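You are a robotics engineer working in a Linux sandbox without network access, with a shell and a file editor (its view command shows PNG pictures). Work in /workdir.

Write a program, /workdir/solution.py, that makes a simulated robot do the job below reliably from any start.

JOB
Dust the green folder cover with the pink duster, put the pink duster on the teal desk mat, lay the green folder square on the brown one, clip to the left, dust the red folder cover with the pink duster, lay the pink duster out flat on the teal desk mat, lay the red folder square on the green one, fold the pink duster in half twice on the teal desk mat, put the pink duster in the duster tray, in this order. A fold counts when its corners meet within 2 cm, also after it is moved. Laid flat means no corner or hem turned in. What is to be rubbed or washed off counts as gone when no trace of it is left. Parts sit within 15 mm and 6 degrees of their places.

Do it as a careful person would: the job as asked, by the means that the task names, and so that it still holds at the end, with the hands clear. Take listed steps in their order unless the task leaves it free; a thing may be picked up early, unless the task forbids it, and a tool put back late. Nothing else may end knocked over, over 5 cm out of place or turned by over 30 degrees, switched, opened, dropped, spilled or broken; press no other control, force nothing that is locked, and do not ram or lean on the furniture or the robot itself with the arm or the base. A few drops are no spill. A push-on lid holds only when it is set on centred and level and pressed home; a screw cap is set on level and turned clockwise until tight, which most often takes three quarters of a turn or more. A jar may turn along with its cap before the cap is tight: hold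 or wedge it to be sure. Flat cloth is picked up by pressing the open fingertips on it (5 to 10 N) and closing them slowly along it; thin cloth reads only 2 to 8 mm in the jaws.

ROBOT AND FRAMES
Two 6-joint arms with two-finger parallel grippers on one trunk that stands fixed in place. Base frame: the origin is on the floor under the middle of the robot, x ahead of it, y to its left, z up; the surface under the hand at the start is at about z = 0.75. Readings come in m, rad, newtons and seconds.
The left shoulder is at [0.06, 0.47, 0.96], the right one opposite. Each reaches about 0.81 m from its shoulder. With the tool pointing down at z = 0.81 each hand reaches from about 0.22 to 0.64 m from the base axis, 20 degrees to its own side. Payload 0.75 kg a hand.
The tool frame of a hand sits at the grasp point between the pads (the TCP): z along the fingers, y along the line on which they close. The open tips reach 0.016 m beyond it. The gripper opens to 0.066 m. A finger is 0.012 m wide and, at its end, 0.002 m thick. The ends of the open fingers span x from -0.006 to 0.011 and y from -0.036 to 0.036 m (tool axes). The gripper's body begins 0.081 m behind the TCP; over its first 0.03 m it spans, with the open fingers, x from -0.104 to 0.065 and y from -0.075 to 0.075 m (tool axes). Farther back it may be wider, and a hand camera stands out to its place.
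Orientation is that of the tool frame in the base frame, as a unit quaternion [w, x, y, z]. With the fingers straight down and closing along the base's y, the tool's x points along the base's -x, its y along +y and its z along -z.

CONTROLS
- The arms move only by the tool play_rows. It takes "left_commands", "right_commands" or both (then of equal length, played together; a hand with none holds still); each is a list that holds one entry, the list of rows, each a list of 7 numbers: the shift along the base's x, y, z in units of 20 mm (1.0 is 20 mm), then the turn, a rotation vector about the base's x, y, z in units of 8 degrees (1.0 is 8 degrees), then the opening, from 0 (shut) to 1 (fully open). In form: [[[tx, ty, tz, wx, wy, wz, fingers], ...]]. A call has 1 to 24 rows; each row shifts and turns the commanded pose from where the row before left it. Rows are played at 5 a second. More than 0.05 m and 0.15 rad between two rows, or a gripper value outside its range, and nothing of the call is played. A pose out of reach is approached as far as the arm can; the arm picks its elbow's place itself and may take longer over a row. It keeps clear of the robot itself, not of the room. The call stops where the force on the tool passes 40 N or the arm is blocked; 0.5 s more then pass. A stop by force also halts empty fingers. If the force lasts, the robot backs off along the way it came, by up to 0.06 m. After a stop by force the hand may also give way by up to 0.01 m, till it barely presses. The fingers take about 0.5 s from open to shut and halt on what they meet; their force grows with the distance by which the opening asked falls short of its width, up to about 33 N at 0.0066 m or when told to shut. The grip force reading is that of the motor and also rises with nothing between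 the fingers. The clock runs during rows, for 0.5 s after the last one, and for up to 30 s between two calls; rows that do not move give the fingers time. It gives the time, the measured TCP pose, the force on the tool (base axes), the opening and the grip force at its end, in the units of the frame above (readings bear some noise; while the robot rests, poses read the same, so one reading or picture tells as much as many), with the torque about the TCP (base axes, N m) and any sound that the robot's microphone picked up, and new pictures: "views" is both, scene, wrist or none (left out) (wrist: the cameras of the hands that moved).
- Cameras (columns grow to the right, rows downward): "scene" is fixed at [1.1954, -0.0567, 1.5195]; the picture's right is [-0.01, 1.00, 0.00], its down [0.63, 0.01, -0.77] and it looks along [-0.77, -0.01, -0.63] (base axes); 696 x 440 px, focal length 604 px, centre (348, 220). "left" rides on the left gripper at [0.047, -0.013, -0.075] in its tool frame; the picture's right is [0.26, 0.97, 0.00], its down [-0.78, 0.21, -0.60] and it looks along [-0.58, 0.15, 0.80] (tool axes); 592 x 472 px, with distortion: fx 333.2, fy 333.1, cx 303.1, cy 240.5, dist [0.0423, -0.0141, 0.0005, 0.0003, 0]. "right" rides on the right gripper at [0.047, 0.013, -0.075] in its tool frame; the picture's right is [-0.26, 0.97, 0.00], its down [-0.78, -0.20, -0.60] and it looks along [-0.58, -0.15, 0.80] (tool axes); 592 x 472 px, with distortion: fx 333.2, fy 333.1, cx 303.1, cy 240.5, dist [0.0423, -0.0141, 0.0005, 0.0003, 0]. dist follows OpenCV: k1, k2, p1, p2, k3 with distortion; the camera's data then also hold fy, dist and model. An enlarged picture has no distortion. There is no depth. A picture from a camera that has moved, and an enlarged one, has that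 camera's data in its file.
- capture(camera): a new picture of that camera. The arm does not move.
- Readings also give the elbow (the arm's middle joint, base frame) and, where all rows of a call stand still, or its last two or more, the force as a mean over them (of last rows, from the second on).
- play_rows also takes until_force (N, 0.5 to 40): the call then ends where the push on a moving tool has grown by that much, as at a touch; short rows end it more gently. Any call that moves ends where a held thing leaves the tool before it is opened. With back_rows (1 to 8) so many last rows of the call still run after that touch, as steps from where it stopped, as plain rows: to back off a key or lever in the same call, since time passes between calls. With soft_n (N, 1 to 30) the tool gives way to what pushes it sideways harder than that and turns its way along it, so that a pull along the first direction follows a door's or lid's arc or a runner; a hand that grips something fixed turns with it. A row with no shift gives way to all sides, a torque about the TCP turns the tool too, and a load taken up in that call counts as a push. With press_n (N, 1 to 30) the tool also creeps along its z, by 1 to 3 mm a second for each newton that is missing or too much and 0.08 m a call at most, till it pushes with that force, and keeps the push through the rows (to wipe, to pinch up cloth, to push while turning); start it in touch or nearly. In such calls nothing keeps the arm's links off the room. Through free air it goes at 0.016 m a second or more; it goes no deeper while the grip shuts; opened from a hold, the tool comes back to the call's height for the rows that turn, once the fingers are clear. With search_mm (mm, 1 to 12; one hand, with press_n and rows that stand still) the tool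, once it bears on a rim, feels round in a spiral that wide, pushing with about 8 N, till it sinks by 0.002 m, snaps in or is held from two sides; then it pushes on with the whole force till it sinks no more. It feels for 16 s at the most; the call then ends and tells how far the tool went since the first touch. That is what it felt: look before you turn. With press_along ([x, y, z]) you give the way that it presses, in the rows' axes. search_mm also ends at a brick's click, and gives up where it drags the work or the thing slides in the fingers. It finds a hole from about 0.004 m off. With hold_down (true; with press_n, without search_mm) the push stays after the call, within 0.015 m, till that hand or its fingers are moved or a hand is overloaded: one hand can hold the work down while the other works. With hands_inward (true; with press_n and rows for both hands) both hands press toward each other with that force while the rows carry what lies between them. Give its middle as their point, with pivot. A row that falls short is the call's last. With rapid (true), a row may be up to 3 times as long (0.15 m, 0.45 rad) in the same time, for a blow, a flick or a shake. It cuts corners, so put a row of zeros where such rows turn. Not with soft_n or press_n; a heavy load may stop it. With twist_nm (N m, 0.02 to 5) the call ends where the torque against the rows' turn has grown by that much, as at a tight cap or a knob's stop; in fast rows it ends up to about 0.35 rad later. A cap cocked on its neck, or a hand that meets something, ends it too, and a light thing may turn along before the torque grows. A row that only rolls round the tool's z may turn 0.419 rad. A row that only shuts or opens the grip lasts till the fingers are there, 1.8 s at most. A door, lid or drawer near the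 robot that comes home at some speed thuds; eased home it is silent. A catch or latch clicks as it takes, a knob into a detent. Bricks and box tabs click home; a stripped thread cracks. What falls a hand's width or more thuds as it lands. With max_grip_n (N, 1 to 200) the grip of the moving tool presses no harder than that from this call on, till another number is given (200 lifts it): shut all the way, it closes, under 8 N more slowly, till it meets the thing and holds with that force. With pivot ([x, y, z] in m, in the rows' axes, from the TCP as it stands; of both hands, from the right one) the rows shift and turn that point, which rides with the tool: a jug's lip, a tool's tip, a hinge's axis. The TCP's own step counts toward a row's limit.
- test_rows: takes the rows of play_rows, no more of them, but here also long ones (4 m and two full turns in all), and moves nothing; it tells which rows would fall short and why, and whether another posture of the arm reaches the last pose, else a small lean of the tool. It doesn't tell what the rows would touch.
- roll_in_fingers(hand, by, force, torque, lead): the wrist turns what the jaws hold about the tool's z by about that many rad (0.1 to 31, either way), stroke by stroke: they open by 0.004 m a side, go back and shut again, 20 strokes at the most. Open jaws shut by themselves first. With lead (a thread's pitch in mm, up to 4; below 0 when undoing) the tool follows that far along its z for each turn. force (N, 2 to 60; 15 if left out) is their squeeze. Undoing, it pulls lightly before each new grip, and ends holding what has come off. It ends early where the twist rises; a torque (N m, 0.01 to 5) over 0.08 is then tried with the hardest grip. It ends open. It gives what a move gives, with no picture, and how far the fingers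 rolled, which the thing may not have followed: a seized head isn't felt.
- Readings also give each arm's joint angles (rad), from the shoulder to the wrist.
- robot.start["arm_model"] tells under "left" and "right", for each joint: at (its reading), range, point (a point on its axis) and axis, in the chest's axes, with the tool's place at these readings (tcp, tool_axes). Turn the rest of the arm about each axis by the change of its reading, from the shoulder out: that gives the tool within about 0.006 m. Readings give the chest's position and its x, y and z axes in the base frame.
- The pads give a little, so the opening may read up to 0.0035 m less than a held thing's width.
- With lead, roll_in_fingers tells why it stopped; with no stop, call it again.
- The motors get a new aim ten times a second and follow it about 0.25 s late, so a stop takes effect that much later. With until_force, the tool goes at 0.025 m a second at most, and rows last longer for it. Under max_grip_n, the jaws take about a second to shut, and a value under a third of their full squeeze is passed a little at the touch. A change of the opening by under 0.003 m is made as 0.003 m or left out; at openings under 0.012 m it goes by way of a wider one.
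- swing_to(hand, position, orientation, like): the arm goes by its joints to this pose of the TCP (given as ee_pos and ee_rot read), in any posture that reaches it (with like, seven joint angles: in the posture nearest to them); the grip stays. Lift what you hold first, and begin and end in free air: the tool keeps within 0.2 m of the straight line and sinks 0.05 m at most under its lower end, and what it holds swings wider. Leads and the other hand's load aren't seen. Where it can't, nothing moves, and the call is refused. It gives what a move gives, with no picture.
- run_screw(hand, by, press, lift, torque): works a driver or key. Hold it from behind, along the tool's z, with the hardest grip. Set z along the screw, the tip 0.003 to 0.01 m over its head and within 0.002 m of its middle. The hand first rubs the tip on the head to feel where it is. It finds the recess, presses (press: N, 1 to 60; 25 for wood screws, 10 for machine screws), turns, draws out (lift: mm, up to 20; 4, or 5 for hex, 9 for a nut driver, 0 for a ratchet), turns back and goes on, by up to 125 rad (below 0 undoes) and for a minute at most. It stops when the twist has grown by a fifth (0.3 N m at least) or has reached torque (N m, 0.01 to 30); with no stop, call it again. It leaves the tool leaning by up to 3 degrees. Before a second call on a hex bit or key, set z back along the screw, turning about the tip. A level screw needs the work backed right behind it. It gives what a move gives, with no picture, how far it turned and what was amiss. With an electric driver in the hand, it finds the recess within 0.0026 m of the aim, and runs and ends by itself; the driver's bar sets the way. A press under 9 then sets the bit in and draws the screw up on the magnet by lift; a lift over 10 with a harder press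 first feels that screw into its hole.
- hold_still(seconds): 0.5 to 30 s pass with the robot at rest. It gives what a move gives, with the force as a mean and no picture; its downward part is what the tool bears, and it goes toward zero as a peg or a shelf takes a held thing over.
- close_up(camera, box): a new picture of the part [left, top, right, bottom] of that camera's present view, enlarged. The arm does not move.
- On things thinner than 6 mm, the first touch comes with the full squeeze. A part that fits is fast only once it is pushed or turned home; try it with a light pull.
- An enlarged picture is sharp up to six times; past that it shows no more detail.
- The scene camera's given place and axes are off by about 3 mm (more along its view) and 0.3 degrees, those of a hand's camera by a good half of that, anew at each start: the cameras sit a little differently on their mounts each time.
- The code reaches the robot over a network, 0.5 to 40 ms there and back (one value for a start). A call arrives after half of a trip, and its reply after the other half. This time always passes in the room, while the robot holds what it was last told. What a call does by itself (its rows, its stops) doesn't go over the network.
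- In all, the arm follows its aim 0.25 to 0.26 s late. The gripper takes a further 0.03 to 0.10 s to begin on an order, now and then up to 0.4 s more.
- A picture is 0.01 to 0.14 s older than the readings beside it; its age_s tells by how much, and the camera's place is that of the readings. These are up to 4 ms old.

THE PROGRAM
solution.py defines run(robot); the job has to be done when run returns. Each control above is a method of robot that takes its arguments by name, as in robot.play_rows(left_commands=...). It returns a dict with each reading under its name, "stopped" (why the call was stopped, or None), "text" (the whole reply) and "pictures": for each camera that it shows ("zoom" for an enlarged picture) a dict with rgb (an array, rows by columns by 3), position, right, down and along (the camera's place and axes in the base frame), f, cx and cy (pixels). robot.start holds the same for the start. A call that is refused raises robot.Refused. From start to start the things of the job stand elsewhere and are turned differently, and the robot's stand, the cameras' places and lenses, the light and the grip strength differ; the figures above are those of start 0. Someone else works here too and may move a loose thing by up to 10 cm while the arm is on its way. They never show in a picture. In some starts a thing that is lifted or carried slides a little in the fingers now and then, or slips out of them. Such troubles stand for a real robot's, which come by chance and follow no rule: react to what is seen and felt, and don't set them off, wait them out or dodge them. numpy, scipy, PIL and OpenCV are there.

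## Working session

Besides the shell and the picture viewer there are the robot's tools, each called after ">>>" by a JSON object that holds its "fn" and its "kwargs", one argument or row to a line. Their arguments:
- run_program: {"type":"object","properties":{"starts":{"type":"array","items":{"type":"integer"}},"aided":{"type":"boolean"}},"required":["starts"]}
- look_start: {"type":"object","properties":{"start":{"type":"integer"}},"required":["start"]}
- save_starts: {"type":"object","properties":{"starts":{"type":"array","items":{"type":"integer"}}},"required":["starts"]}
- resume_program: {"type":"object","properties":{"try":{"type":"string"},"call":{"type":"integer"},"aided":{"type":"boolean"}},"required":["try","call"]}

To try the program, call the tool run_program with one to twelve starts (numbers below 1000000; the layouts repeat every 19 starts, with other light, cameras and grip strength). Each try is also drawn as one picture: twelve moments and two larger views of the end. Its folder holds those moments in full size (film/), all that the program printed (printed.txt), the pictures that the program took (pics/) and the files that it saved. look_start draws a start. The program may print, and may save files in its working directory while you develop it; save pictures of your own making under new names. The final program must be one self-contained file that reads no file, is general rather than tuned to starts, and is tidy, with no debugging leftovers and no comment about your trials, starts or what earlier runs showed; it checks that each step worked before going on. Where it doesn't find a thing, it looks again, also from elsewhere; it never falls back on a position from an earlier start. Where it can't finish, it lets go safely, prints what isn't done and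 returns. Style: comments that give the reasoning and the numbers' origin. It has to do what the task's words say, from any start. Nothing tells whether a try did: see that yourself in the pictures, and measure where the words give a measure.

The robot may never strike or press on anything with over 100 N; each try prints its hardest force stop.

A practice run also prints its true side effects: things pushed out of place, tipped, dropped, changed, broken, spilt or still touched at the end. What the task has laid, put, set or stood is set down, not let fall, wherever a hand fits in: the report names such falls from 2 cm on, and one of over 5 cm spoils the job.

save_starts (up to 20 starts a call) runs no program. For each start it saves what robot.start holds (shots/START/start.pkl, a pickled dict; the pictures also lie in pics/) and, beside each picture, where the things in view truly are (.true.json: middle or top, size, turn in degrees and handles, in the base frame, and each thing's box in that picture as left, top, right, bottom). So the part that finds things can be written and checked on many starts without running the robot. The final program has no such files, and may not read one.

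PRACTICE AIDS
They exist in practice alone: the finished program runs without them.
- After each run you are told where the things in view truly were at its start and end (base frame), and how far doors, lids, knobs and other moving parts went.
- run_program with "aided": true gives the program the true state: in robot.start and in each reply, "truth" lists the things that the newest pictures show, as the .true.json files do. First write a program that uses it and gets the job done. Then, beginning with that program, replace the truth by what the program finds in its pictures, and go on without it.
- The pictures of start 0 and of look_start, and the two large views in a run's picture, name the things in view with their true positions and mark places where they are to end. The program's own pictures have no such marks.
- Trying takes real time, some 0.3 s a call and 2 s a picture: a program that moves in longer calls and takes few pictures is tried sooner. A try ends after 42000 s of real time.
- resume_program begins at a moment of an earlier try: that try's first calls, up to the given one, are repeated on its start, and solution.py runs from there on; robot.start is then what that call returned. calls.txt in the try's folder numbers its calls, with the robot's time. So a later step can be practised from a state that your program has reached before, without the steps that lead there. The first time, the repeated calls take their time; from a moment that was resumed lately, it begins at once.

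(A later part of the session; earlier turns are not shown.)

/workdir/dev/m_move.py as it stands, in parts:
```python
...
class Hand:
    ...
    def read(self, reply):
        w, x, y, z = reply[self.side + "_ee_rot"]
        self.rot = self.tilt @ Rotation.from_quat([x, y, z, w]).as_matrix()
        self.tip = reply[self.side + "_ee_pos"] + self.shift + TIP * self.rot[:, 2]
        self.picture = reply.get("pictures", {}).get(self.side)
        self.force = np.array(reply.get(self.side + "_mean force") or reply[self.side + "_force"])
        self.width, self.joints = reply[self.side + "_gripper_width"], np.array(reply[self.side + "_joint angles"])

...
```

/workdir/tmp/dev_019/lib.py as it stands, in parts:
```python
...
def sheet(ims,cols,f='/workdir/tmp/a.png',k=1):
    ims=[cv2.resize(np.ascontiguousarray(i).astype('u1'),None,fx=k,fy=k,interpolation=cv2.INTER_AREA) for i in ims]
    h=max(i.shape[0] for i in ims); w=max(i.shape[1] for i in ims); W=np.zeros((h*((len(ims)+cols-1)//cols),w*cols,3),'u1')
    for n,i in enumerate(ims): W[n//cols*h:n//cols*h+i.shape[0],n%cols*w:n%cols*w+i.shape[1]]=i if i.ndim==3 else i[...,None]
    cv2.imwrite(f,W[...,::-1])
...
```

>>> {"fn": "run_program", "kwargs": {
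  "starts": [4020,4022,4023,4026,2028,4011,4016,4019,4027,2030,3007,3011],
  "aided": true
}}

```text
start 4020: the program ran to its end; ended at 126 s after 102 calls; force stops 0; side effects: none; picture: runs/020_start4020/film.png
truly, at the start (base frame, m): pink duster middle [0.48, -0.085, 0.759], its own corners [[0.346, 0.06, 0.758], [0.345, -0.232, 0.757], [0.614, -0.23, 0.757], [0.614, 0.048, 0.757]], 98% lying open; green folder cover middle [0.499, 0.243, 0.812], turned to -0.0 degrees (shut 0.0, open 182.0); teal desk mat top [0.48, -0.085, 0.754], turned -90.0 degrees; green folder middle [0.504, 0.257, 0.806], turned -90.0 degrees; red folder cover middle [0.499, 0.272, 0.798], turned to -0.0 degrees (shut 0.0, open 182.0); red folder middle [0.504, 0.285, 0.792], turned -91.0 degrees; teal desk mat middle [0.48, -0.085, 0.752], turned -90.0 degrees; duster tray middle [0.504, 0.269, 0.767], turned -91.0 degrees
truly, at the end (base frame, m): pink duster middle [0.48, -0.085, 0.759], its own corners [[0.346, 0.059, 0.758], [0.345, -0.232, 0.757], [0.615, -0.231, 0.757], [0.614, 0.048, 0.757]], 98% lying open; green folder cover middle [0.475, -0.44, 0.791], turned to -0.0 degrees (shut 0.0, open 182.0); teal desk mat top [0.48, -0.085, 0.754], turned -90.0 degrees; green folder middle [0.48, -0.426, 0.785], turned -89.0 degrees; red folder cover middle [0.488, 0.197, 0.798], turned to -0.0 degrees (shut 0.0, open 182.0); red folder middle [0.494, 0.21, 0.792], turned -98.0 degrees
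truly, parts that move: green folder cover turns from 0 (shut) to 182 (open) degrees: -0 at the start, -0 to -0 on the way, -0 at the end; red folder cover turns from 0 (shut) to 182 (open) degrees: -0 at the start, -0 to -0 on the way, -0 at the end; brown folder cover turns from 0 (shut) to 182 (open) degrees: -0 at the start, -0 to -0 on the way, -0 at the end; grey folder cover turns from 0 (shut) to 182 (open) degrees: -0 at the start, -0 to -0 on the way, -0 at the end
soft the red folder was moved
Done.

start 4022: the program ran to its end; ended at 210 s after 183 calls; force stops 0; side effects: none; picture: runs/020_start4022/film.png
truly, at the start (base frame, m): pink duster middle [0.555, -0.09, 0.759], its own corners [[0.417, 0.052, 0.758], [0.425, -0.24, 0.757], [0.694, -0.231, 0.757], [0.685, 0.047, 0.757]], 98% lying open; green folder cover middle [0.494, 0.242, 0.812], turned to -0.0 degrees (shut 0.0, open 182.0); teal desk mat top [0.556, -0.089, 0.754], turned -88.0 degrees; green folder middle [0.499, 0.256, 0.806], turned -90.0 degrees; red folder cover middle [0.494, 0.27, 0.798], turned to -0.0 degrees (shut 0.0, open 182.0); red folder middle [0.499, 0.284, 0.792], turned -91.0 degrees; teal desk mat middle [0.556, -0.089, 0.752], turned -88.0 degrees; duster tray middle [0.499, 0.268, 0.767], turned -91.0 degrees; stationery drawer middle [0.464, 0.0, 0.637], slid to 0.0 (shut 0.0, open 0.27)
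truly, at the end (base frame, m): pink duster middle [0.555, -0.09, 0.759], its own corners [[0.417, 0.052, 0.758], [0.425, -0.24, 0.757], [0.694, -0.231, 0.757], [0.685, 0.047, 0.757]], 98% lying open; green folder cover middle [0.534, -0.436, 0.791], turned to -0.0 degrees (shut 0.0, open 182.0); teal desk mat top [0.556, -0.089, 0.754], turned -88.0 degrees; green folder middle [0.538, -0.423, 0.785], turned -89.0 degrees; red folder cover middle [0.495, 0.183, 0.798], turned to -0.0 degrees (shut 0.0, open 182.0); red folder middle [0.501, 0.196, 0.792], turned -97.0 degrees; duster tray middle [0.505, 0.271, 0.767], turned -100.0 degrees
truly, parts that move: green folder cover turns from 0 (shut) to 182 (open) degrees: -0 at the start, -0 to 0.6 on the way, -0 at the end; red folder cover turns from 0 (shut) to 182 (open) degrees: -0 at the start, -0 to -0 on the way, -0 at the end; stationery drawer slides from 0 (shut) to 270 (open) mm: 0 at the start, 0 to 0 on the way, 0 at the end; brown folder cover turns from 0 (shut) to 182 (open) degrees: -0 at the start, -0 to -0 on the way, -0 at the end; grey folder cover turns from 0 (shut) to 182 (open) degrees: -0 at the start, -0 to -0 on the way, -0 at the end; cleaning drawer slides from 0 (shut) to 270 (open) mm: 0 at the start, 0 to 0 on the way, 0 at the end; black-spined folder cover turns from 0 (shut) to 182 (open) degrees: -0 at the start, -0 to -0 on the way, -0 at the end
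soft the red folder was moved
Done.

start 4023: the program ran to its end; ended at 105 s after 89 calls; force stops 0; side effects: none; picture: runs/020_start4023/film.png
truly, at the start (base frame, m): pink duster middle [0.43, -0.185, 0.759], its own corners [[0.296, -0.04, 0.758], [0.295, -0.332, 0.757], [0.564, -0.331, 0.757], [0.564, -0.053, 0.757]], 98% lying open; green folder cover middle [0.397, 0.154, 0.812], turned to -0.0 degrees (shut 0.0, open 182.0); teal desk mat top [0.43, -0.185, 0.754], turned -90.0 degrees; green folder middle [0.402, 0.167, 0.806], turned -90.0 degrees; red folder cover middle [0.398, 0.182, 0.798], turned to -0.0 degrees (shut 0.0, open 182.0); red folder middle [0.402, 0.195, 0.792], turned -91.0 degrees; teal desk mat middle [0.43, -0.185, 0.752], turned -90.0 degrees; duster tray middle [0.402, 0.18, 0.767], turned -91.0 degrees; stationery drawer middle [0.364, -0.1, 0.637], slid to 0.0 (shut 0.0, open 0.27)
truly, at the end (base frame, m): pink duster middle [0.43, -0.187, 0.757], its own corners [[0.296, -0.039, 0.756], [0.295, -0.332, 0.757], [0.564, -0.331, 0.757], [0.563, -0.047, 0.757]], 100% lying open; green folder cover middle [0.405, -0.146, 0.772], turned to -0.0 degrees (shut 0.0, open 182.0); teal desk mat top [0.43, -0.185, 0.754], turned -90.0 degrees; green folder middle [0.41, -0.133, 0.766], turned -90.0 degrees; red folder cover middle [0.413, -0.143, 0.786], turned to -0.0 degrees (shut 0.0, open 182.0); red folder middle [0.417, -0.13, 0.78], turned -88.0 degrees; dust tray top [0.405, 0.166, 0.754], turned -92.0 degrees; duster tray middle [0.405, 0.166, 0.767], turned -92.0 degrees; teal desk mat middle [0.43, -0.185, 0.752], turned -90.0 degrees
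truly, parts that move: green folder cover turns from 0 (shut) to 182 (open) degrees: -0 at the start, -0 to -0 on the way, -0 at the end; red folder cover turns from 0 (shut) to 182 (open) degrees: -0 at the start, -0 to -0 on the way, -0 at the end; stationery drawer slides from 0 (shut) to 270 (open) mm: 0 at the start, 0 to 0 on the way, 0 at the end; brown folder cover turns from 0 (shut) to 182 (open) degrees: -0 at the start, -0 to -0 on the way, -0 at the end; grey folder cover turns from 0 (shut) to 182 (open) degrees: -0 at the start, -0 to -0 on the way, -0 at the end
soft what was held slipped out of the fingers
soft what was held slipped out of the fingers
Done.

start 4026: the program ran to its end; ended at 356 s after 280 calls; force stops 0; side effects: none; picture: runs/020_start4026/film.png
truly, at the start (base frame, m): pink duster middle [0.502, -0.092, 0.759], its own corners [[0.37, 0.055, 0.758], [0.365, -0.236, 0.757], [0.634, -0.239, 0.757], [0.638, 0.039, 0.757]], 98% lying open; green folder cover middle [0.486, 0.248, 0.812], turned to -0.0 degrees (shut 0.0, open 182.0); teal desk mat top [0.502, -0.092, 0.754], turned -91.0 degrees; green folder middle [0.491, 0.262, 0.806], turned -90.0 degrees; red folder cover middle [0.487, 0.277, 0.798], turned to -0.0 degrees (shut 0.0, open 182.0); red folder middle [0.492, 0.29, 0.792], turned -91.0 degrees; duster tray middle [0.491, 0.274, 0.767], turned -91.0 degrees; teal desk mat middle [0.502, -0.092, 0.752], turned -91.0 degrees; stationery drawer middle [0.414, 0.0, 0.637], slid to 0.0 (shut 0.0, open 0.27); index card middle [0.71, 0.32, 0.751], turned -87.0 degrees
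truly, at the end (base frame, m): pink duster middle [0.502, -0.092, 0.759], its own corners [[0.37, 0.055, 0.758], [0.365, -0.237, 0.757], [0.634, -0.239, 0.757], [0.638, 0.039, 0.757]], 98% lying open; green folder cover middle [0.473, -0.447, 0.791], turned to -0.0 degrees (shut 0.0, open 182.0); teal desk mat top [0.502, -0.092, 0.754], turned -91.0 degrees; green folder middle [0.478, -0.433, 0.785], turned -89.0 degrees; red folder cover middle [0.47, -0.449, 0.805], turned to -0.0 degrees (shut 0.0, open 182.0); red folder middle [0.475, -0.436, 0.799], turned -89.0 degrees; dust tray top [0.492, 0.253, 0.754], turned -97.0 degrees; duster tray middle [0.492, 0.253, 0.767], turned -97.0 degrees
truly, parts that move: green folder cover turns from 0 (shut) to 182 (open) degrees: -0 at the start, -0 to 0.9 on the way, -0 at the end; red folder cover turns from 0 (shut) to 182 (open) degrees: -0 at the start, -0 to 1.2 on the way, -0 at the end; stationery drawer slides from 0 (shut) to 270 (open) mm: 0 at the start, 0 to 0 on the way, 0 at the end; brown folder cover turns from 0 (shut) to 182 (open) degrees: -0 at the start, -0 to -0 on the way, -0 at the end; grey folder cover turns from 0 (shut) to 182 (open) degrees: -0 at the start, -0 to -0 on the way, -0 at the end; cleaning drawer slides from 0 (shut) to 270 (open) mm: 0 at the start, 0 to 0 on the way, 0 at the end; black-spined folder cover turns from 0 (shut) to 182 (open) degrees: -0 at the start, -0 to -0 on the way, -0 at the end
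Done.

start 2028: the program ran to its end; ended at 230 s after 197 calls; force stops 0; side effects: none; picture: runs/020_start2028/film.png
truly, at the start (base frame, m): pink duster middle [0.43, -0.185, 0.759], its own corners [[0.296, -0.04, 0.758], [0.295, -0.332, 0.757], [0.564, -0.331, 0.757], [0.564, -0.053, 0.757]], 98% lying open; green folder cover middle [0.397, 0.154, 0.812], turned to -0.0 degrees (shut 0.0, open 182.0); teal desk mat top [0.43, -0.185, 0.754], turned -90.0 degrees; green folder middle [0.402, 0.167, 0.806], turned -90.0 degrees; red folder cover middle [0.398, 0.182, 0.798], turned to -0.0 degrees (shut 0.0, open 182.0); red folder middle [0.402, 0.195, 0.792], turned -91.0 degrees; teal desk mat middle [0.43, -0.185, 0.752], turned -90.0 degrees; duster tray middle [0.402, 0.18, 0.767], turned -91.0 degrees
truly, at the end (base frame, m): pink duster middle [0.43, -0.185, 0.759], its own corners [[0.296, -0.04, 0.758], [0.295, -0.332, 0.757], [0.564, -0.331, 0.757], [0.564, -0.053, 0.757]], 98% lying open; green folder cover middle [0.421, -0.543, 0.791], turned to -0.0 degrees (shut 0.0, open 182.0); teal desk mat top [0.43, -0.185, 0.754], turned -90.0 degrees; green folder middle [0.426, -0.53, 0.785], turned -90.0 degrees; red folder cover middle [0.417, -0.541, 0.805], turned to -0.0 degrees (shut 0.0, open 182.0); red folder middle [0.421, -0.528, 0.799], turned -90.0 degrees; dust tray top [0.405, 0.17, 0.754], turned -91.0 degrees; duster tray middle [0.405, 0.17, 0.767], turned -91.0 degrees; teal desk mat middle [0.43, -0.185, 0.752], turned -90.0 degrees
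truly, parts that move: green folder cover turns from 0 (shut) to 182 (open) degrees: -0 at the start, -0 to 1.6 on the way, -0 at the end; red folder cover turns from 0 (shut) to 182 (open) degrees: -0 at the start, -0 to 1.7 on the way, -0 at the end; brown folder cover turns from 0 (shut) to 182 (open) degrees: -0 at the start, -0 to -0 on the way, -0 at the end; grey folder cover turns from 0 (shut) to 182 (open) degrees: -0 at the start, -0 to -0 on the way, -0 at the end
Done.

start 4011: the program ran to its end; ended at 203 s after 176 calls; force stops 0; side effects: none; picture: runs/020_start4011/film.png
truly, at the start (base frame, m): pink duster middle [0.48, -0.085, 0.759], its own corners [[0.346, 0.06, 0.758], [0.345, -0.232, 0.757], [0.614, -0.231, 0.757], [0.614, 0.047, 0.757]], 98% lying open; green folder cover middle [0.458, 0.258, 0.812], turned to -0.0 degrees (shut 0.0, open 182.0); teal desk mat top [0.48, -0.085, 0.754], turned -90.0 degrees; green folder middle [0.463, 0.272, 0.806], turned -89.0 degrees; red folder cover middle [0.458, 0.286, 0.798], turned to -0.0 degrees (shut 0.0, open 182.0); red folder middle [0.463, 0.3, 0.792], turned -90.0 degrees; teal desk mat middle [0.48, -0.085, 0.752], turned -90.0 degrees; duster tray middle [0.463, 0.284, 0.767], turned -90.0 degrees; stationery drawer middle [0.414, 0.0, 0.637], slid to 0.0 (shut 0.0, open 0.27)
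truly, at the end (base frame, m): pink duster middle [0.48, -0.086, 0.759], its own corners [[0.346, 0.059, 0.758], [0.345, -0.232, 0.757], [0.615, -0.231, 0.757], [0.614, 0.047, 0.757]], 98% lying open; green folder cover middle [0.48, -0.438, 0.791], turned to -0.0 degrees (shut 0.0, open 182.0); teal desk mat top [0.48, -0.085, 0.754], turned -90.0 degrees; green folder middle [0.485, -0.424, 0.785], turned -91.0 degrees; red folder cover middle [0.48, -0.436, 0.805], turned to -0.0 degrees (shut 0.0, open 182.0); red folder middle [0.486, -0.422, 0.799], turned -93.0 degrees; dust tray top [0.463, 0.275, 0.754], turned -95.0 degrees; duster tray middle [0.463, 0.275, 0.767], turned -95.0 degrees; teal desk mat middle [0.48, -0.085, 0.752], turned -90.0 degrees
truly, parts that move: green folder cover turns from 0 (shut) to 182 (open) degrees: -0 at the start, -0 to -0 on the way, -0 at the end; red folder cover turns from 0 (shut) to 182 (open) degrees: -0 at the start, -0 to -0 on the way, -0 at the end; stationery drawer slides from 0 (shut) to 270 (open) mm: 0 at the start, 0 to 0 on the way, 0 at the end; brown folder cover turns from 0 (shut) to 182 (open) degrees: -0 at the start, -0 to -0 on the way, -0 at the end; grey folder cover turns from 0 (shut) to 182 (open) degrees: -0 at the start, -0 to -0 on the way, -0 at the end
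Done.

start 4016: the program ran to its end; ended at 211 s after 184 calls; force stops 0; side effects: none; picture: runs/020_start4016/film.png
truly, at the start (base frame, m): pink duster middle [0.48, -0.085, 0.759], its own corners [[0.346, 0.06, 0.758], [0.345, -0.232, 0.757], [0.614, -0.23, 0.757], [0.614, 0.048, 0.757]], 98% lying open; green folder cover middle [0.454, 0.238, 0.812], turned to -0.0 degrees (shut 0.0, open 182.0); teal desk mat top [0.48, -0.085, 0.754], turned -90.0 degrees; green folder middle [0.458, 0.252, 0.806], turned -89.0 degrees; red folder cover middle [0.454, 0.266, 0.798], turned to -0.0 degrees (shut 0.0, open 182.0); red folder middle [0.458, 0.28, 0.792], turned -90.0 degrees; duster tray middle [0.458, 0.264, 0.767], turned -90.0 degrees; teal desk mat middle [0.48, -0.085, 0.752], turned -90.0 degrees; stationery drawer middle [0.414, 0.0, 0.637], slid to 0.0 (shut 0.0, open 0.27); index card middle [0.71, 0.32, 0.751], turned -87.0 degrees
truly, at the end (base frame, m): pink duster middle [0.48, -0.085, 0.759], its own corners [[0.346, 0.059, 0.758], [0.346, -0.232, 0.757], [0.615, -0.231, 0.757], [0.614, 0.048, 0.757]], 98% lying open; green folder cover middle [0.474, -0.438, 0.791], turned to -0.0 degrees (shut 0.0, open 182.0); teal desk mat top [0.48, -0.085, 0.754], turned -90.0 degrees; green folder middle [0.479, -0.425, 0.785], turned -90.0 degrees; red folder cover middle [0.471, -0.439, 0.805], turned to -0.0 degrees (shut 0.0, open 182.0); red folder middle [0.475, -0.425, 0.799], turned -89.0 degrees; dust tray top [0.46, 0.26, 0.754], turned -92.0 degrees; duster tray middle [0.46, 0.26, 0.767], turned -92.0 degrees
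truly, parts that move: green folder cover turns from 0 (shut) to 182 (open) degrees: -0 at the start, -0 to -0 on the way, -0 at the end; red folder cover turns from 0 (shut) to 182 (open) degrees: -0 at the start, -0 to -0 on the way, -0 at the end; stationery drawer slides from 0 (shut) to 270 (open) mm: 0 at the start, 0 to 0 on the way, 0 at the end; brown folder cover turns from 0 (shut) to 182 (open) degrees: -0 at the start, -0 to -0 on the way, -0 at the end; grey folder cover turns from 0 (shut) to 182 (open) degrees: -0 at the start, -0 to -0 on the way, -0 at the end
Done.

start 4019: the program ran to its end; ended at 210 s after 179 calls; force stops 0; side effects: none; picture: runs/020_start4019/film.png
truly, at the start (base frame, m): pink duster middle [0.444, -0.244, 0.759], its own corners [[0.304, -0.104, 0.758], [0.316, -0.396, 0.757], [0.585, -0.383, 0.757], [0.572, -0.105, 0.757]], 99% lying open; green folder cover middle [0.381, 0.088, 0.812], turned to -0.0 degrees (shut 0.0, open 182.0); teal desk mat top [0.444, -0.243, 0.754], turned -88.0 degrees; green folder middle [0.385, 0.102, 0.806], turned -89.0 degrees; red folder cover middle [0.381, 0.116, 0.798], turned to -0.0 degrees (shut 0.0, open 182.0); red folder middle [0.385, 0.13, 0.792], turned -90.0 degrees; dust tray top [0.385, 0.114, 0.754], turned -90.0 degrees; duster tray middle [0.385, 0.114, 0.767], turned -90.0 degrees; teal desk mat middle [0.444, -0.243, 0.752], turned -88.0 degrees; index card middle [0.66, 0.17, 0.751], turned -87.0 degrees
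truly, at the end (base frame, m): pink duster middle [0.444, -0.244, 0.759], its own corners [[0.304, -0.105, 0.758], [0.317, -0.396, 0.757], [0.585, -0.383, 0.757], [0.572, -0.105, 0.757]], 99% lying open; green folder cover middle [0.426, -0.589, 0.791], turned to -0.0 degrees (shut 0.0, open 182.0); teal desk mat top [0.444, -0.244, 0.754], turned -87.0 degrees; green folder middle [0.43, -0.576, 0.785], turned -91.0 degrees; red folder cover middle [0.425, -0.589, 0.805], turned to -0.0 degrees (shut 0.0, open 182.0); red folder middle [0.43, -0.576, 0.799], turned -90.0 degrees; dust tray top [0.386, 0.116, 0.754], turned -92.0 degrees; duster tray middle [0.386, 0.116, 0.767], turned -92.0 degrees; teal desk mat middle [0.444, -0.244, 0.752], turned -87.0 degrees; stationery drawer middle [0.364, -0.15, 0.637], slid to 0.0 (shut 0.0, open 0.27)
truly, parts that move: green folder cover turns from 0 (shut) to 182 (open) degrees: -0 at the start, -0 to 1.4 on the way, -0 at the end; red folder cover turns from 0 (shut) to 182 (open) degrees: -0 at the start, -0 to 1.3 on the way, -0 at the end; brown folder cover turns from 0 (shut) to 182 (open) degrees: -0 at the start, -0 to -0 on the way, -0 at the end; grey folder cover turns from 0 (shut) to 182 (open) degrees: -0 at the start, -0 to -0 on the way, -0 at the end; stationery drawer slides from 0 (shut) to 270 (open) mm: 0 at the start, 0 to 0 on the way, 0 at the end; black-spined folder cover turns from 0 (shut) to 182 (open) degrees: -0 at the start, -0 to -0 on the way, -0 at the end
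Done.

start 4027: the program ran to its end; ended at 124 s after 101 calls; force stops 0; side effects: none; picture: runs/020_start4027/film.png
truly, at the start (base frame, m): pink duster middle [0.511, -0.088, 0.759], its own corners [[0.374, 0.055, 0.758], [0.379, -0.237, 0.757], [0.648, -0.231, 0.757], [0.642, 0.047, 0.757]], 100% lying open; green folder cover middle [0.455, 0.257, 0.812], turned to -0.0 degrees (shut 0.0, open 182.0); teal desk mat top [0.511, -0.087, 0.754], turned -89.0 degrees; green folder middle [0.459, 0.271, 0.806], turned -87.0 degrees; red folder cover middle [0.454, 0.285, 0.798], turned to -0.0 degrees (shut 0.0, open 182.0); red folder middle [0.458, 0.299, 0.792], turned -88.0 degrees; duster tray middle [0.459, 0.283, 0.767], turned -88.0 degrees; teal desk mat middle [0.511, -0.087, 0.752], turned -89.0 degrees; index card middle [0.71, 0.32, 0.751], turned -87.0 degrees
truly, at the end (base frame, m): pink duster middle [0.511, -0.088, 0.759], its own corners [[0.374, 0.055, 0.758], [0.379, -0.237, 0.757], [0.648, -0.231, 0.757], [0.642, 0.047, 0.757]], 100% lying open; green folder cover middle [0.481, -0.438, 0.791], turned to -0.0 degrees (shut 0.0, open 182.0); teal desk mat top [0.511, -0.087, 0.754], turned -89.0 degrees; green folder middle [0.485, -0.425, 0.785], turned -90.0 degrees; red folder cover middle [0.467, 0.212, 0.798], turned to -0.0 degrees (shut 0.0, open 182.0); red folder middle [0.473, 0.225, 0.792], turned -94.0 degrees; duster tray middle [0.467, 0.281, 0.767], turned -95.0 degrees
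truly, parts that move: green folder cover turns from 0 (shut) to 182 (open) degrees: -0 at the start, -0 to 1.4 on the way, -0 at the end; red folder cover turns from 0 (shut) to 182 (open) degrees: -0 at the start, -0 to -0 on the way, -0 at the end; brown folder cover turns from 0 (shut) to 182 (open) degrees: -0 at the start, -0 to -0 on the way, -0 at the end; grey folder cover turns from 0 (shut) to 182 (open) degrees: -0 at the start, -0 to -0 on the way, -0 at the end
soft the red folder was moved
Done.

start 2030: the program ran to its end; ended at 436 s after 403 calls; force stops 0; side effects: none; picture: runs/020_start2030/film.png
truly, at the start (base frame, m): pink duster middle [0.479, -0.088, 0.759], its own corners [[0.344, 0.056, 0.758], [0.346, -0.236, 0.757], [0.615, -0.231, 0.757], [0.612, 0.047, 0.757]], 100% lying open; green folder cover middle [0.419, 0.259, 0.812], turned to -0.0 degrees (shut 0.0, open 182.0); teal desk mat top [0.479, -0.087, 0.754], turned -89.0 degrees; green folder middle [0.424, 0.273, 0.806], turned -89.0 degrees; red folder cover middle [0.419, 0.287, 0.798], turned to -0.0 degrees (shut 0.0, open 182.0); red folder middle [0.424, 0.301, 0.792], turned -90.0 degrees; duster tray middle [0.424, 0.285, 0.767], turned -90.0 degrees; teal desk mat middle [0.479, -0.087, 0.752], turned -89.0 degrees; index card middle [0.66, 0.32, 0.751], turned -87.0 degrees
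truly, at the end (base frame, m): pink duster middle [0.479, -0.089, 0.757], its own corners [[0.343, 0.056, 0.757], [0.346, -0.236, 0.757], [0.614, -0.233, 0.757], [0.61, 0.058, 0.757]], 100% lying open; green folder cover middle [0.393, -0.079, 0.772], turned to -0.0 degrees (shut 0.0, open 182.0); teal desk mat top [0.479, -0.087, 0.754], turned -89.0 degrees; green folder middle [0.391, -0.065, 0.766], turned -63.0 degrees; red folder cover middle [0.418, -0.133, 0.786], turned to -0.0 degrees (shut 0.0, open 182.0); red folder middle [0.416, -0.119, 0.78], turned -61.0 degrees; dust tray top [0.422, 0.27, 0.754], turned -92.0 degrees; duster tray middle [0.422, 0.27, 0.767], turned -92.0 degrees; brown folder middle [0.43, -0.426, 0.771], turned -90.0 degrees; brown folder cover middle [0.425, -0.439, 0.777], turned to -0.0 degrees (shut 0.0, open 182.0); grey folder middle [0.43, -0.425, 0.757], turned -90.0 degrees
truly, parts that move: green folder cover turns from 0 (shut) to 182 (open) degrees: -0 at the start, -0 to -0 on the way, -0 at the end; red folder cover turns from 0 (shut) to 182 (open) degrees: -0 at the start, -0 to -0 on the way, -0 at the end; brown folder cover turns from 0 (shut) to 182 (open) degrees: -0 at the start, -0 to -0 on the way, -0 at the end; grey folder cover turns from 0 (shut) to 182 (open) degrees: -0 at the start, -0 to -0 on the way, -0 at the end
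soft what was held slipped out of the fingers
soft the red folder does not lie square
Done.

start 3007: the program ran to its end; ended at 259 s after 226 calls; force stops 0; side effects: none; picture: runs/020_start3007/film.png
truly, at the start (base frame, m): pink duster middle [0.47, -0.14, 0.759], its own corners [[0.334, 0.003, 0.758], [0.337, -0.288, 0.757], [0.606, -0.283, 0.757], [0.602, -0.005, 0.757]], 99% lying open; green folder cover middle [0.395, 0.174, 0.812], turned to -0.0 degrees (shut 0.0, open 182.0); teal desk mat top [0.47, -0.14, 0.754], turned -89.0 degrees; green folder middle [0.399, 0.188, 0.806], turned -90.0 degrees; red folder cover middle [0.395, 0.202, 0.798], turned to -0.0 degrees (shut 0.0, open 182.0); red folder middle [0.4, 0.216, 0.792], turned -91.0 degrees; duster tray middle [0.4, 0.2, 0.767], turned -91.0 degrees; teal desk mat middle [0.47, -0.14, 0.752], turned -89.0 degrees; index card middle [0.66, 0.27, 0.751], turned -87.0 degrees
truly, at the end (base frame, m): pink duster middle [0.47, -0.14, 0.759], its own corners [[0.334, 0.003, 0.758], [0.337, -0.288, 0.757], [0.606, -0.283, 0.757], [0.602, -0.005, 0.757]], 99% lying open; green folder cover middle [0.421, -0.491, 0.791], turned to -0.0 degrees (shut 0.0, open 182.0); teal desk mat top [0.47, -0.14, 0.754], turned -89.0 degrees; green folder middle [0.426, -0.478, 0.785], turned -91.0 degrees; red folder cover middle [0.415, -0.491, 0.805], turned to -0.0 degrees (shut 0.0, open 182.0); red folder middle [0.42, -0.478, 0.799], turned -92.0 degrees; dust tray top [0.398, 0.215, 0.754], turned -95.0 degrees; duster tray middle [0.398, 0.215, 0.767], turned -95.0 degrees; teal desk mat middle [0.47, -0.14, 0.752], turned -89.0 degrees; brown folder middle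 [0.43, -0.475, 0.771], turned -89.0 degrees; grey folder middle [0.43, -0.475, 0.757], turned -90.0 degrees; brown folder cover middle [0.426, -0.489, 0.777], turned to -0.0 degrees (shut 0.0, open 182.0)
truly, parts that move: green folder cover turns from 0 (shut) to 182 (open) degrees: -0 at the start, -0 to 0.7 on the way, -0 at the end; red folder cover turns from 0 (shut) to 182 (open) degrees: -0 at the start, -0 to 0.1 on the way, -0 at the end; brown folder cover turns from 0 (shut) to 182 (open) degrees: -0 at the start, -0 to -0 on the way, -0 at the end; grey folder cover turns from 0 (shut) to 182 (open) degrees: -0 at the start, -0 to -0 on the way, -0 at the end
Done.

start 3011: the program ran to its end; ended at 68 s after 53 calls; force stops 0; side effects: none; picture: runs/020_start3011/film.png
truly, at the start (base frame, m): pink duster middle [0.449, -0.194, 0.759], its own corners [[0.31, -0.054, 0.758], [0.319, -0.345, 0.757], [0.588, -0.335, 0.757], [0.578, -0.057, 0.757]], 98% lying open; green folder cover middle [0.447, 0.15, 0.812], turned to -0.0 degrees (shut 0.0, open 182.0); teal desk mat top [0.449, -0.194, 0.754], turned -88.0 degrees; green folder middle [0.451, 0.164, 0.806], turned -85.0 degrees; red folder cover middle [0.445, 0.178, 0.798], turned to -0.0 degrees (shut 0.0, open 182.0); red folder middle [0.448, 0.192, 0.792], turned -86.0 degrees; teal desk mat middle [0.449, -0.194, 0.752], turned -88.0 degrees; index card middle [0.66, 0.22, 0.751], turned -87.0 degrees
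truly, at the end (base frame, m): pink duster middle [0.449, -0.194, 0.757], its own corners [[0.31, -0.053, 0.758], [0.319, -0.345, 0.757], [0.588, -0.335, 0.757], [0.575, -0.043, 0.757]], 100% lying open; green folder cover middle [0.453, -0.028, 0.791], turned to -0.0 degrees (shut 0.0, open 182.0); teal desk mat top [0.449, -0.194, 0.754], turned -88.0 degrees; green folder middle [0.456, -0.014, 0.787], turned -87.0 degrees; red folder cover middle [0.459, 0.198, 0.798], turned to -0.0 degrees (shut 0.0, open 182.0); red folder middle [0.463, 0.212, 0.792], turned -87.0 degrees; teal desk mat middle [0.449, -0.194, 0.752], turned -88.0 degrees; duster tray middle [0.464, 0.196, 0.767], turned -87.0 degrees
truly, parts that move: green folder cover turns from 0 (shut) to 182 (open) degrees: -0 at the start, -0 to -0 on the way, -0 at the end; red folder cover turns from 0 (shut) to 182 (open) degrees: -0 at the start, -0 to -0 on the way, -0 at the end; brown folder cover turns from 0 (shut) to 182 (open) degrees: -0 at the start, -0 to -0 on the way, -0 at the end; grey folder cover turns from 0 (shut) to 182 (open) degrees: -0 at the start, -0 to -0 on the way, -0 at the end
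soft what was held slipped out of the fingers
soft the red folder was moved
Done.
```

```bash
cd /workdir && for s in 4023 2030 3011; do echo == $s; grep -n -B9 -A1 'Traceback' runs/020_start$s/trace.txt | grep -v Traceback | cut -c1-170 | head -24; done; sed -i 's/runs\/01\[89\]_\*/runs\/020_*/' tmp/b1.py; python tmp/b1.py
```

```text
== 4023
37-pick:1624 t=32.7 r [380 -34 858] e=[-2 -1 6] ln=56 F=[1 1 4] w=60.0 g=0  
38-pick:1625 t=33.8 r [385 -8 823] e=[-4 -8 0] ln=55 F=[-4 -7 4] w=60.0 g=0 q4=1.7 
39-pick:1626 t=35.2 r [395 31 806] e=[-2 -8 -1] ln=55 F=[-6 -7 4] w=60.0 g=0 q4=1.7 
40-pick:1627 t=36.1 r [396 47 795] e=[-2 -9 -1] ln=55 F=[-5 -7 4] w=60.0 g=0 q4=1.7 
41-## tab green[405 132 806]0/0 red f[402 195 792]-1/0 tray[402 180 767]-1/0
42-pick:1634 t=39.7 r [395 64 866] e=[-3 -7 -21] ln=69 F=[5 4 -7] w=14.2 g=16 q4=2.0 
43-## raised green[405 146 842]0/18 red f[403 195 792]-1/0 tray[402 180 767]-1/0
44-pick:1640 t=40.9 r [393 54 918] e=[-5 -2 -24] ln=69 F=[8 9 -9] w=15.2 g=18 q4=1.8 
45-carry_over:1453 t=43.6 r [403 -179 941] e=[0 0 0] ln=71 F=[1 0 0] w=0.0 g=16  stopped in row 9 (right hand): the held thing left the tool; the commanded pose is now th
47-  File "solution.py" line 1647 in g
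--
94-pick:1624 t=85.5 r [382 -19 840] e=[1 0 2] ln=55 F=[1 2 4] w=59.8 g=0 q4=1.7 
95-pick:1625 t=86.6 r [384 6 810] e=[-1 -7 -3] ln=55 F=[-4 -7 4] w=59.8 g=0 q4=1.8 
96-pick:1626 t=88.0 r [394 47 791] e=[0 -6 -4] ln=55 F=[-4 -7 4] w=59.8 g=0 q4=1.8 
97-pick:1627 t=88.9 r [397 63 784] e=[2 -5 -1] ln=56 F=[-7 -8 6] w=59.2 g=0 q4=1.8 
98-## tab red f[406 145 792]-1/0 tray[405 170 767]-1/0
99-pick:1634 t=92.5 r [394 75 849] e=[0 -5 -24] ln=68 F=[6 6 -7] w=14.4 g=17 q4=2.0 
100-## raised red f[406 157 827]0/18 tray[405 170 767]-1/0
101-pick:1640 t=93.7 r [390 66 900] e=[-4 1 -27] ln=68 F=[7 9 -10] w=14.9 g=18 q4=1.8 
102-carry_over:1453 t=96.8 r [414 -227 944] e=[0 0 0] ln=70 F=[-1 0 0] w=0.0 g=16  stopped in row 11 (right hand): the held thing left the tool; the commanded pose is now
104-  File "solution.py" line 1647 in g
== 2030
54-pick:1624 t=50.9 r [384 63 857] e=[0 -3 6] ln=56 F=[1 1 3] w=60.1 g=0  
55-pick:1625 t=52.3 r [389 94 821] e=[-1 -7 -2] ln=55 F=[-6 -7 5] w=60.1 g=0  
56-pick:1626 t=53.6 r [398 131 804] e=[-1 -8 -5] ln=55 F=[-5 -8 6] w=60.1 g=0  
57-pick:1627 t=54.6 r [402 146 795] e=[0 -8 -4] ln=55 F=[-6 -10 4] w=60.1 g=0  
58-## tab green[422 240 806]-3/0 red f[424 300 792]0/0 tray[424 285 767]0/0
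59-pick:1634 t=58.0 r [402 161 864] e=[0 -8 -26] ln=68 F=[4 6 -7] w=14.7 g=25 q4=1.8 
60-## raised green[422 255 837]-3/16 red f[424 301 792]0/0 tray[424 285 767]0/0
61-pick:1640 t=59.2 r [395 154 915] e=[-6 0 -30] ln=68 F=[7 12 -11] w=13.4 g=23  
62-carry_over:1453 t=62.5 r [406 -148 945] e=[0 0 0] ln=71 F=[2 0 0] w=0.0 g=25 q4=1.7 stopped in row 11 (right hand): the held thing left the tool; the commanded pose is
64-  File "solution.py" line 1647 in g
--
383-push:1359 t=420.1 r [470 -274 835] e=[-7 6 -5] ln=1 F=[8 5 0] w=0.0 g=22  
384-push:1360 t=421.2 r [478 -278 818] e=[-5 8 5] ln=1 F=[2 2 3] w=0.0 g=22  
385-push:1361 t=422.3 r [474 -280 795] e=[-4 0 3] ln=1 F=[-4 -2 2] w=0.0 g=23  
386-push:1363 t=423.4 r [467 -263 792] e=[-4 0 1] ln=0 F=[0 0 1] w=0.0 g=23  
387-push:1366 t=424.9 r [404 -156 793] e=[-8 -2 0] ln=1 F=[-7 -7 2] w=0.0 g=22  
388-push:1367 t=425.6 r [406 -150 794] e=[-8 -1 1] ln=0 F=[-8 -8 2] w=0.0 g=22  
389-push:1368 t=427.3 r [422 -171 902] e=[-6 4 -12] ln=1 F=[-1 0 -4] w=0.0 g=23  
390-park:678 t=430.3 r [159 -216 1024] e=[-1 4 4] ln=1 F=[4 6 2] w=65.9 g=0  
391-## find from_scene red [422 -130 806] 28.7 0.98
393-  File "solution.py" line 1647 in g
== 3011
37-pick:1624 t=34.0 r [437 -30 847] e=[-2 -2 -5] ln=55 F=[2 2 4] w=59.9 g=0  
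38-pick:1625 t=35.1 r [439 1 824] e=[-5 -6 -10] ln=54 F=[-6 -6 3] w=59.9 g=0  
39-pick:1626 t=36.5 r [447 36 803] e=[-3 -7 -13] ln=56 F=[-7 -7 4] w=59.9 g=0  
40-pick:1627 t=37.5 r [449 51 799] e=[0 -10 -9] ln=56 F=[-7 -9 6] w=60.1 g=0  
41-## tab green[454 141 806]5/0 red f[449 192 792]4/0
42-pick:1634 t=41.7 r [445 71 869] e=[-1 -6 -27] ln=68 F=[3 2 -4] w=14.9 g=21 q4=1.8 
43-## raised green[451 156 835]3/15 red f[449 192 792]4/0 tray[450 176 767]4/0
44-pick:1640 t=43.0 r [444 62 912] e=[-3 0 -38] ln=67 F=[10 9 -11] w=14.0 g=19  
45-carry_over:1453 t=45.9 r [437 -206 938] e=[0 0 0] ln=69 F=[-4 0 -1] w=0.0 g=16  stopped in row 10 (right hand): the held thing left the tool; the commanded pose is now
47-  File "solution.py" line 1647 in g
--
63-let_go_saf:1573 t=47.9 l [165 220 1075] e=[1 1 -2] ln=1 F=[-2 5 -3] w=66.1 g=0  
64-let_go_saf:1573 t=50.0 r [434 -273 942] e=[2 3 -3] ln=69 F=[9 0 -4] w=50.2 g=0  
65-park:678 t=54.5 l [163 217 1020] e=[3 -3 0] ln=1 F=[4 -6 1] w=66.1 g=0  
66-park:678 t=54.5 r [162 -222 1022] e=[2 -2 2] ln=1 F=[-2 -5 -4] w=65.2 g=0  
67-### lay the red folder on the green one
68-## find from_scene red [446 198 799] 4.3 0.73
69-push_spine:1393 t=59.6 l [383 344 997] e=[-2 0 -2] ln=2 F=[-6 2 -2] w=66.1 g=0  
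70-push_spine:1393 t=59.6 r [425 31 835] e=[17 0 33] ln=59 F=[-9 -14 26] w=62.6 g=0 q4=1.8 
71-# moved? red [14 20 0] 0.7
73-  File "solution.py" line 1647 in g
020 2028 14 g read 34 z -4 true 23 | r read 34 z -5 true 25 [ 1.  -0.4  1.6]
020 2030 16 g read 27 z  1 true 14 | r read 31 z  2 true 21 [ 0.9 -0.5  1.6]
020 3007 5 g read 34 z-19 true 63 | r read 31 z-19 true 61 [ 1.  -0.6  1.4]
020 3011 9 g read 26 z  9 true 30 [1.1 0.1 1.5]
020 4011 2 g read 32 z  3 true 42 | r read 31 z  3 true 42 [ 1.  -0.4  1.6]
020 4016 7 g read 33 z -1 true 37 | r read 34 z -3 true 39 [ 1.1 -0.2  1.6]
020 4019 10 g read 36 z  6 true 43 | r read 33 z  5 true 39 [ 1.1 -0.3  1.5]
020 4020 11 g read 34 z  3 true 49 [ 1.  -0.5  1.6]
020 4022 13 g read 38 z  4 true 77 [ 0.9 -0.7  1.5]
020 4023 14 g read 32 z -4 true 21 | r read 33 z -5 true 21 [ 1.  -0.3  1.6]
020 4026 17 g read 31 z  4 true 85 | r read 32 z  3 true 68 [ 0.6 -0.8  1.4]
020 4027 18 g read 35 z -1 true 38 [1.1 0.  1.6]
```

View /workdir/tmp/a.png

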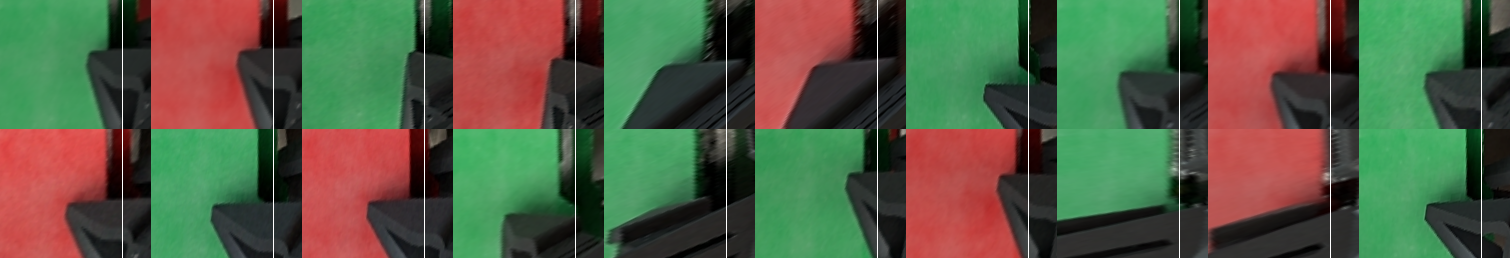

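```bash
cd /workdir && cat > tmp/v1.py <<'EOF'
exec(open('/workdir/dev/lib.py').read())
ims=[]
for s in (3011,4019,2030):
    for t in('V1','V2','V4','V5'):
        ims.append(cv2.imread(sorted(glob.glob(f'runs/020_start{s}/v*_{t}_right.png'))[0])[...,::-1])
sheet(ims,4,'/workdir/tmp/b.png',.7)
EOF
python tmp/v1.py
```

```text
(no output)
```

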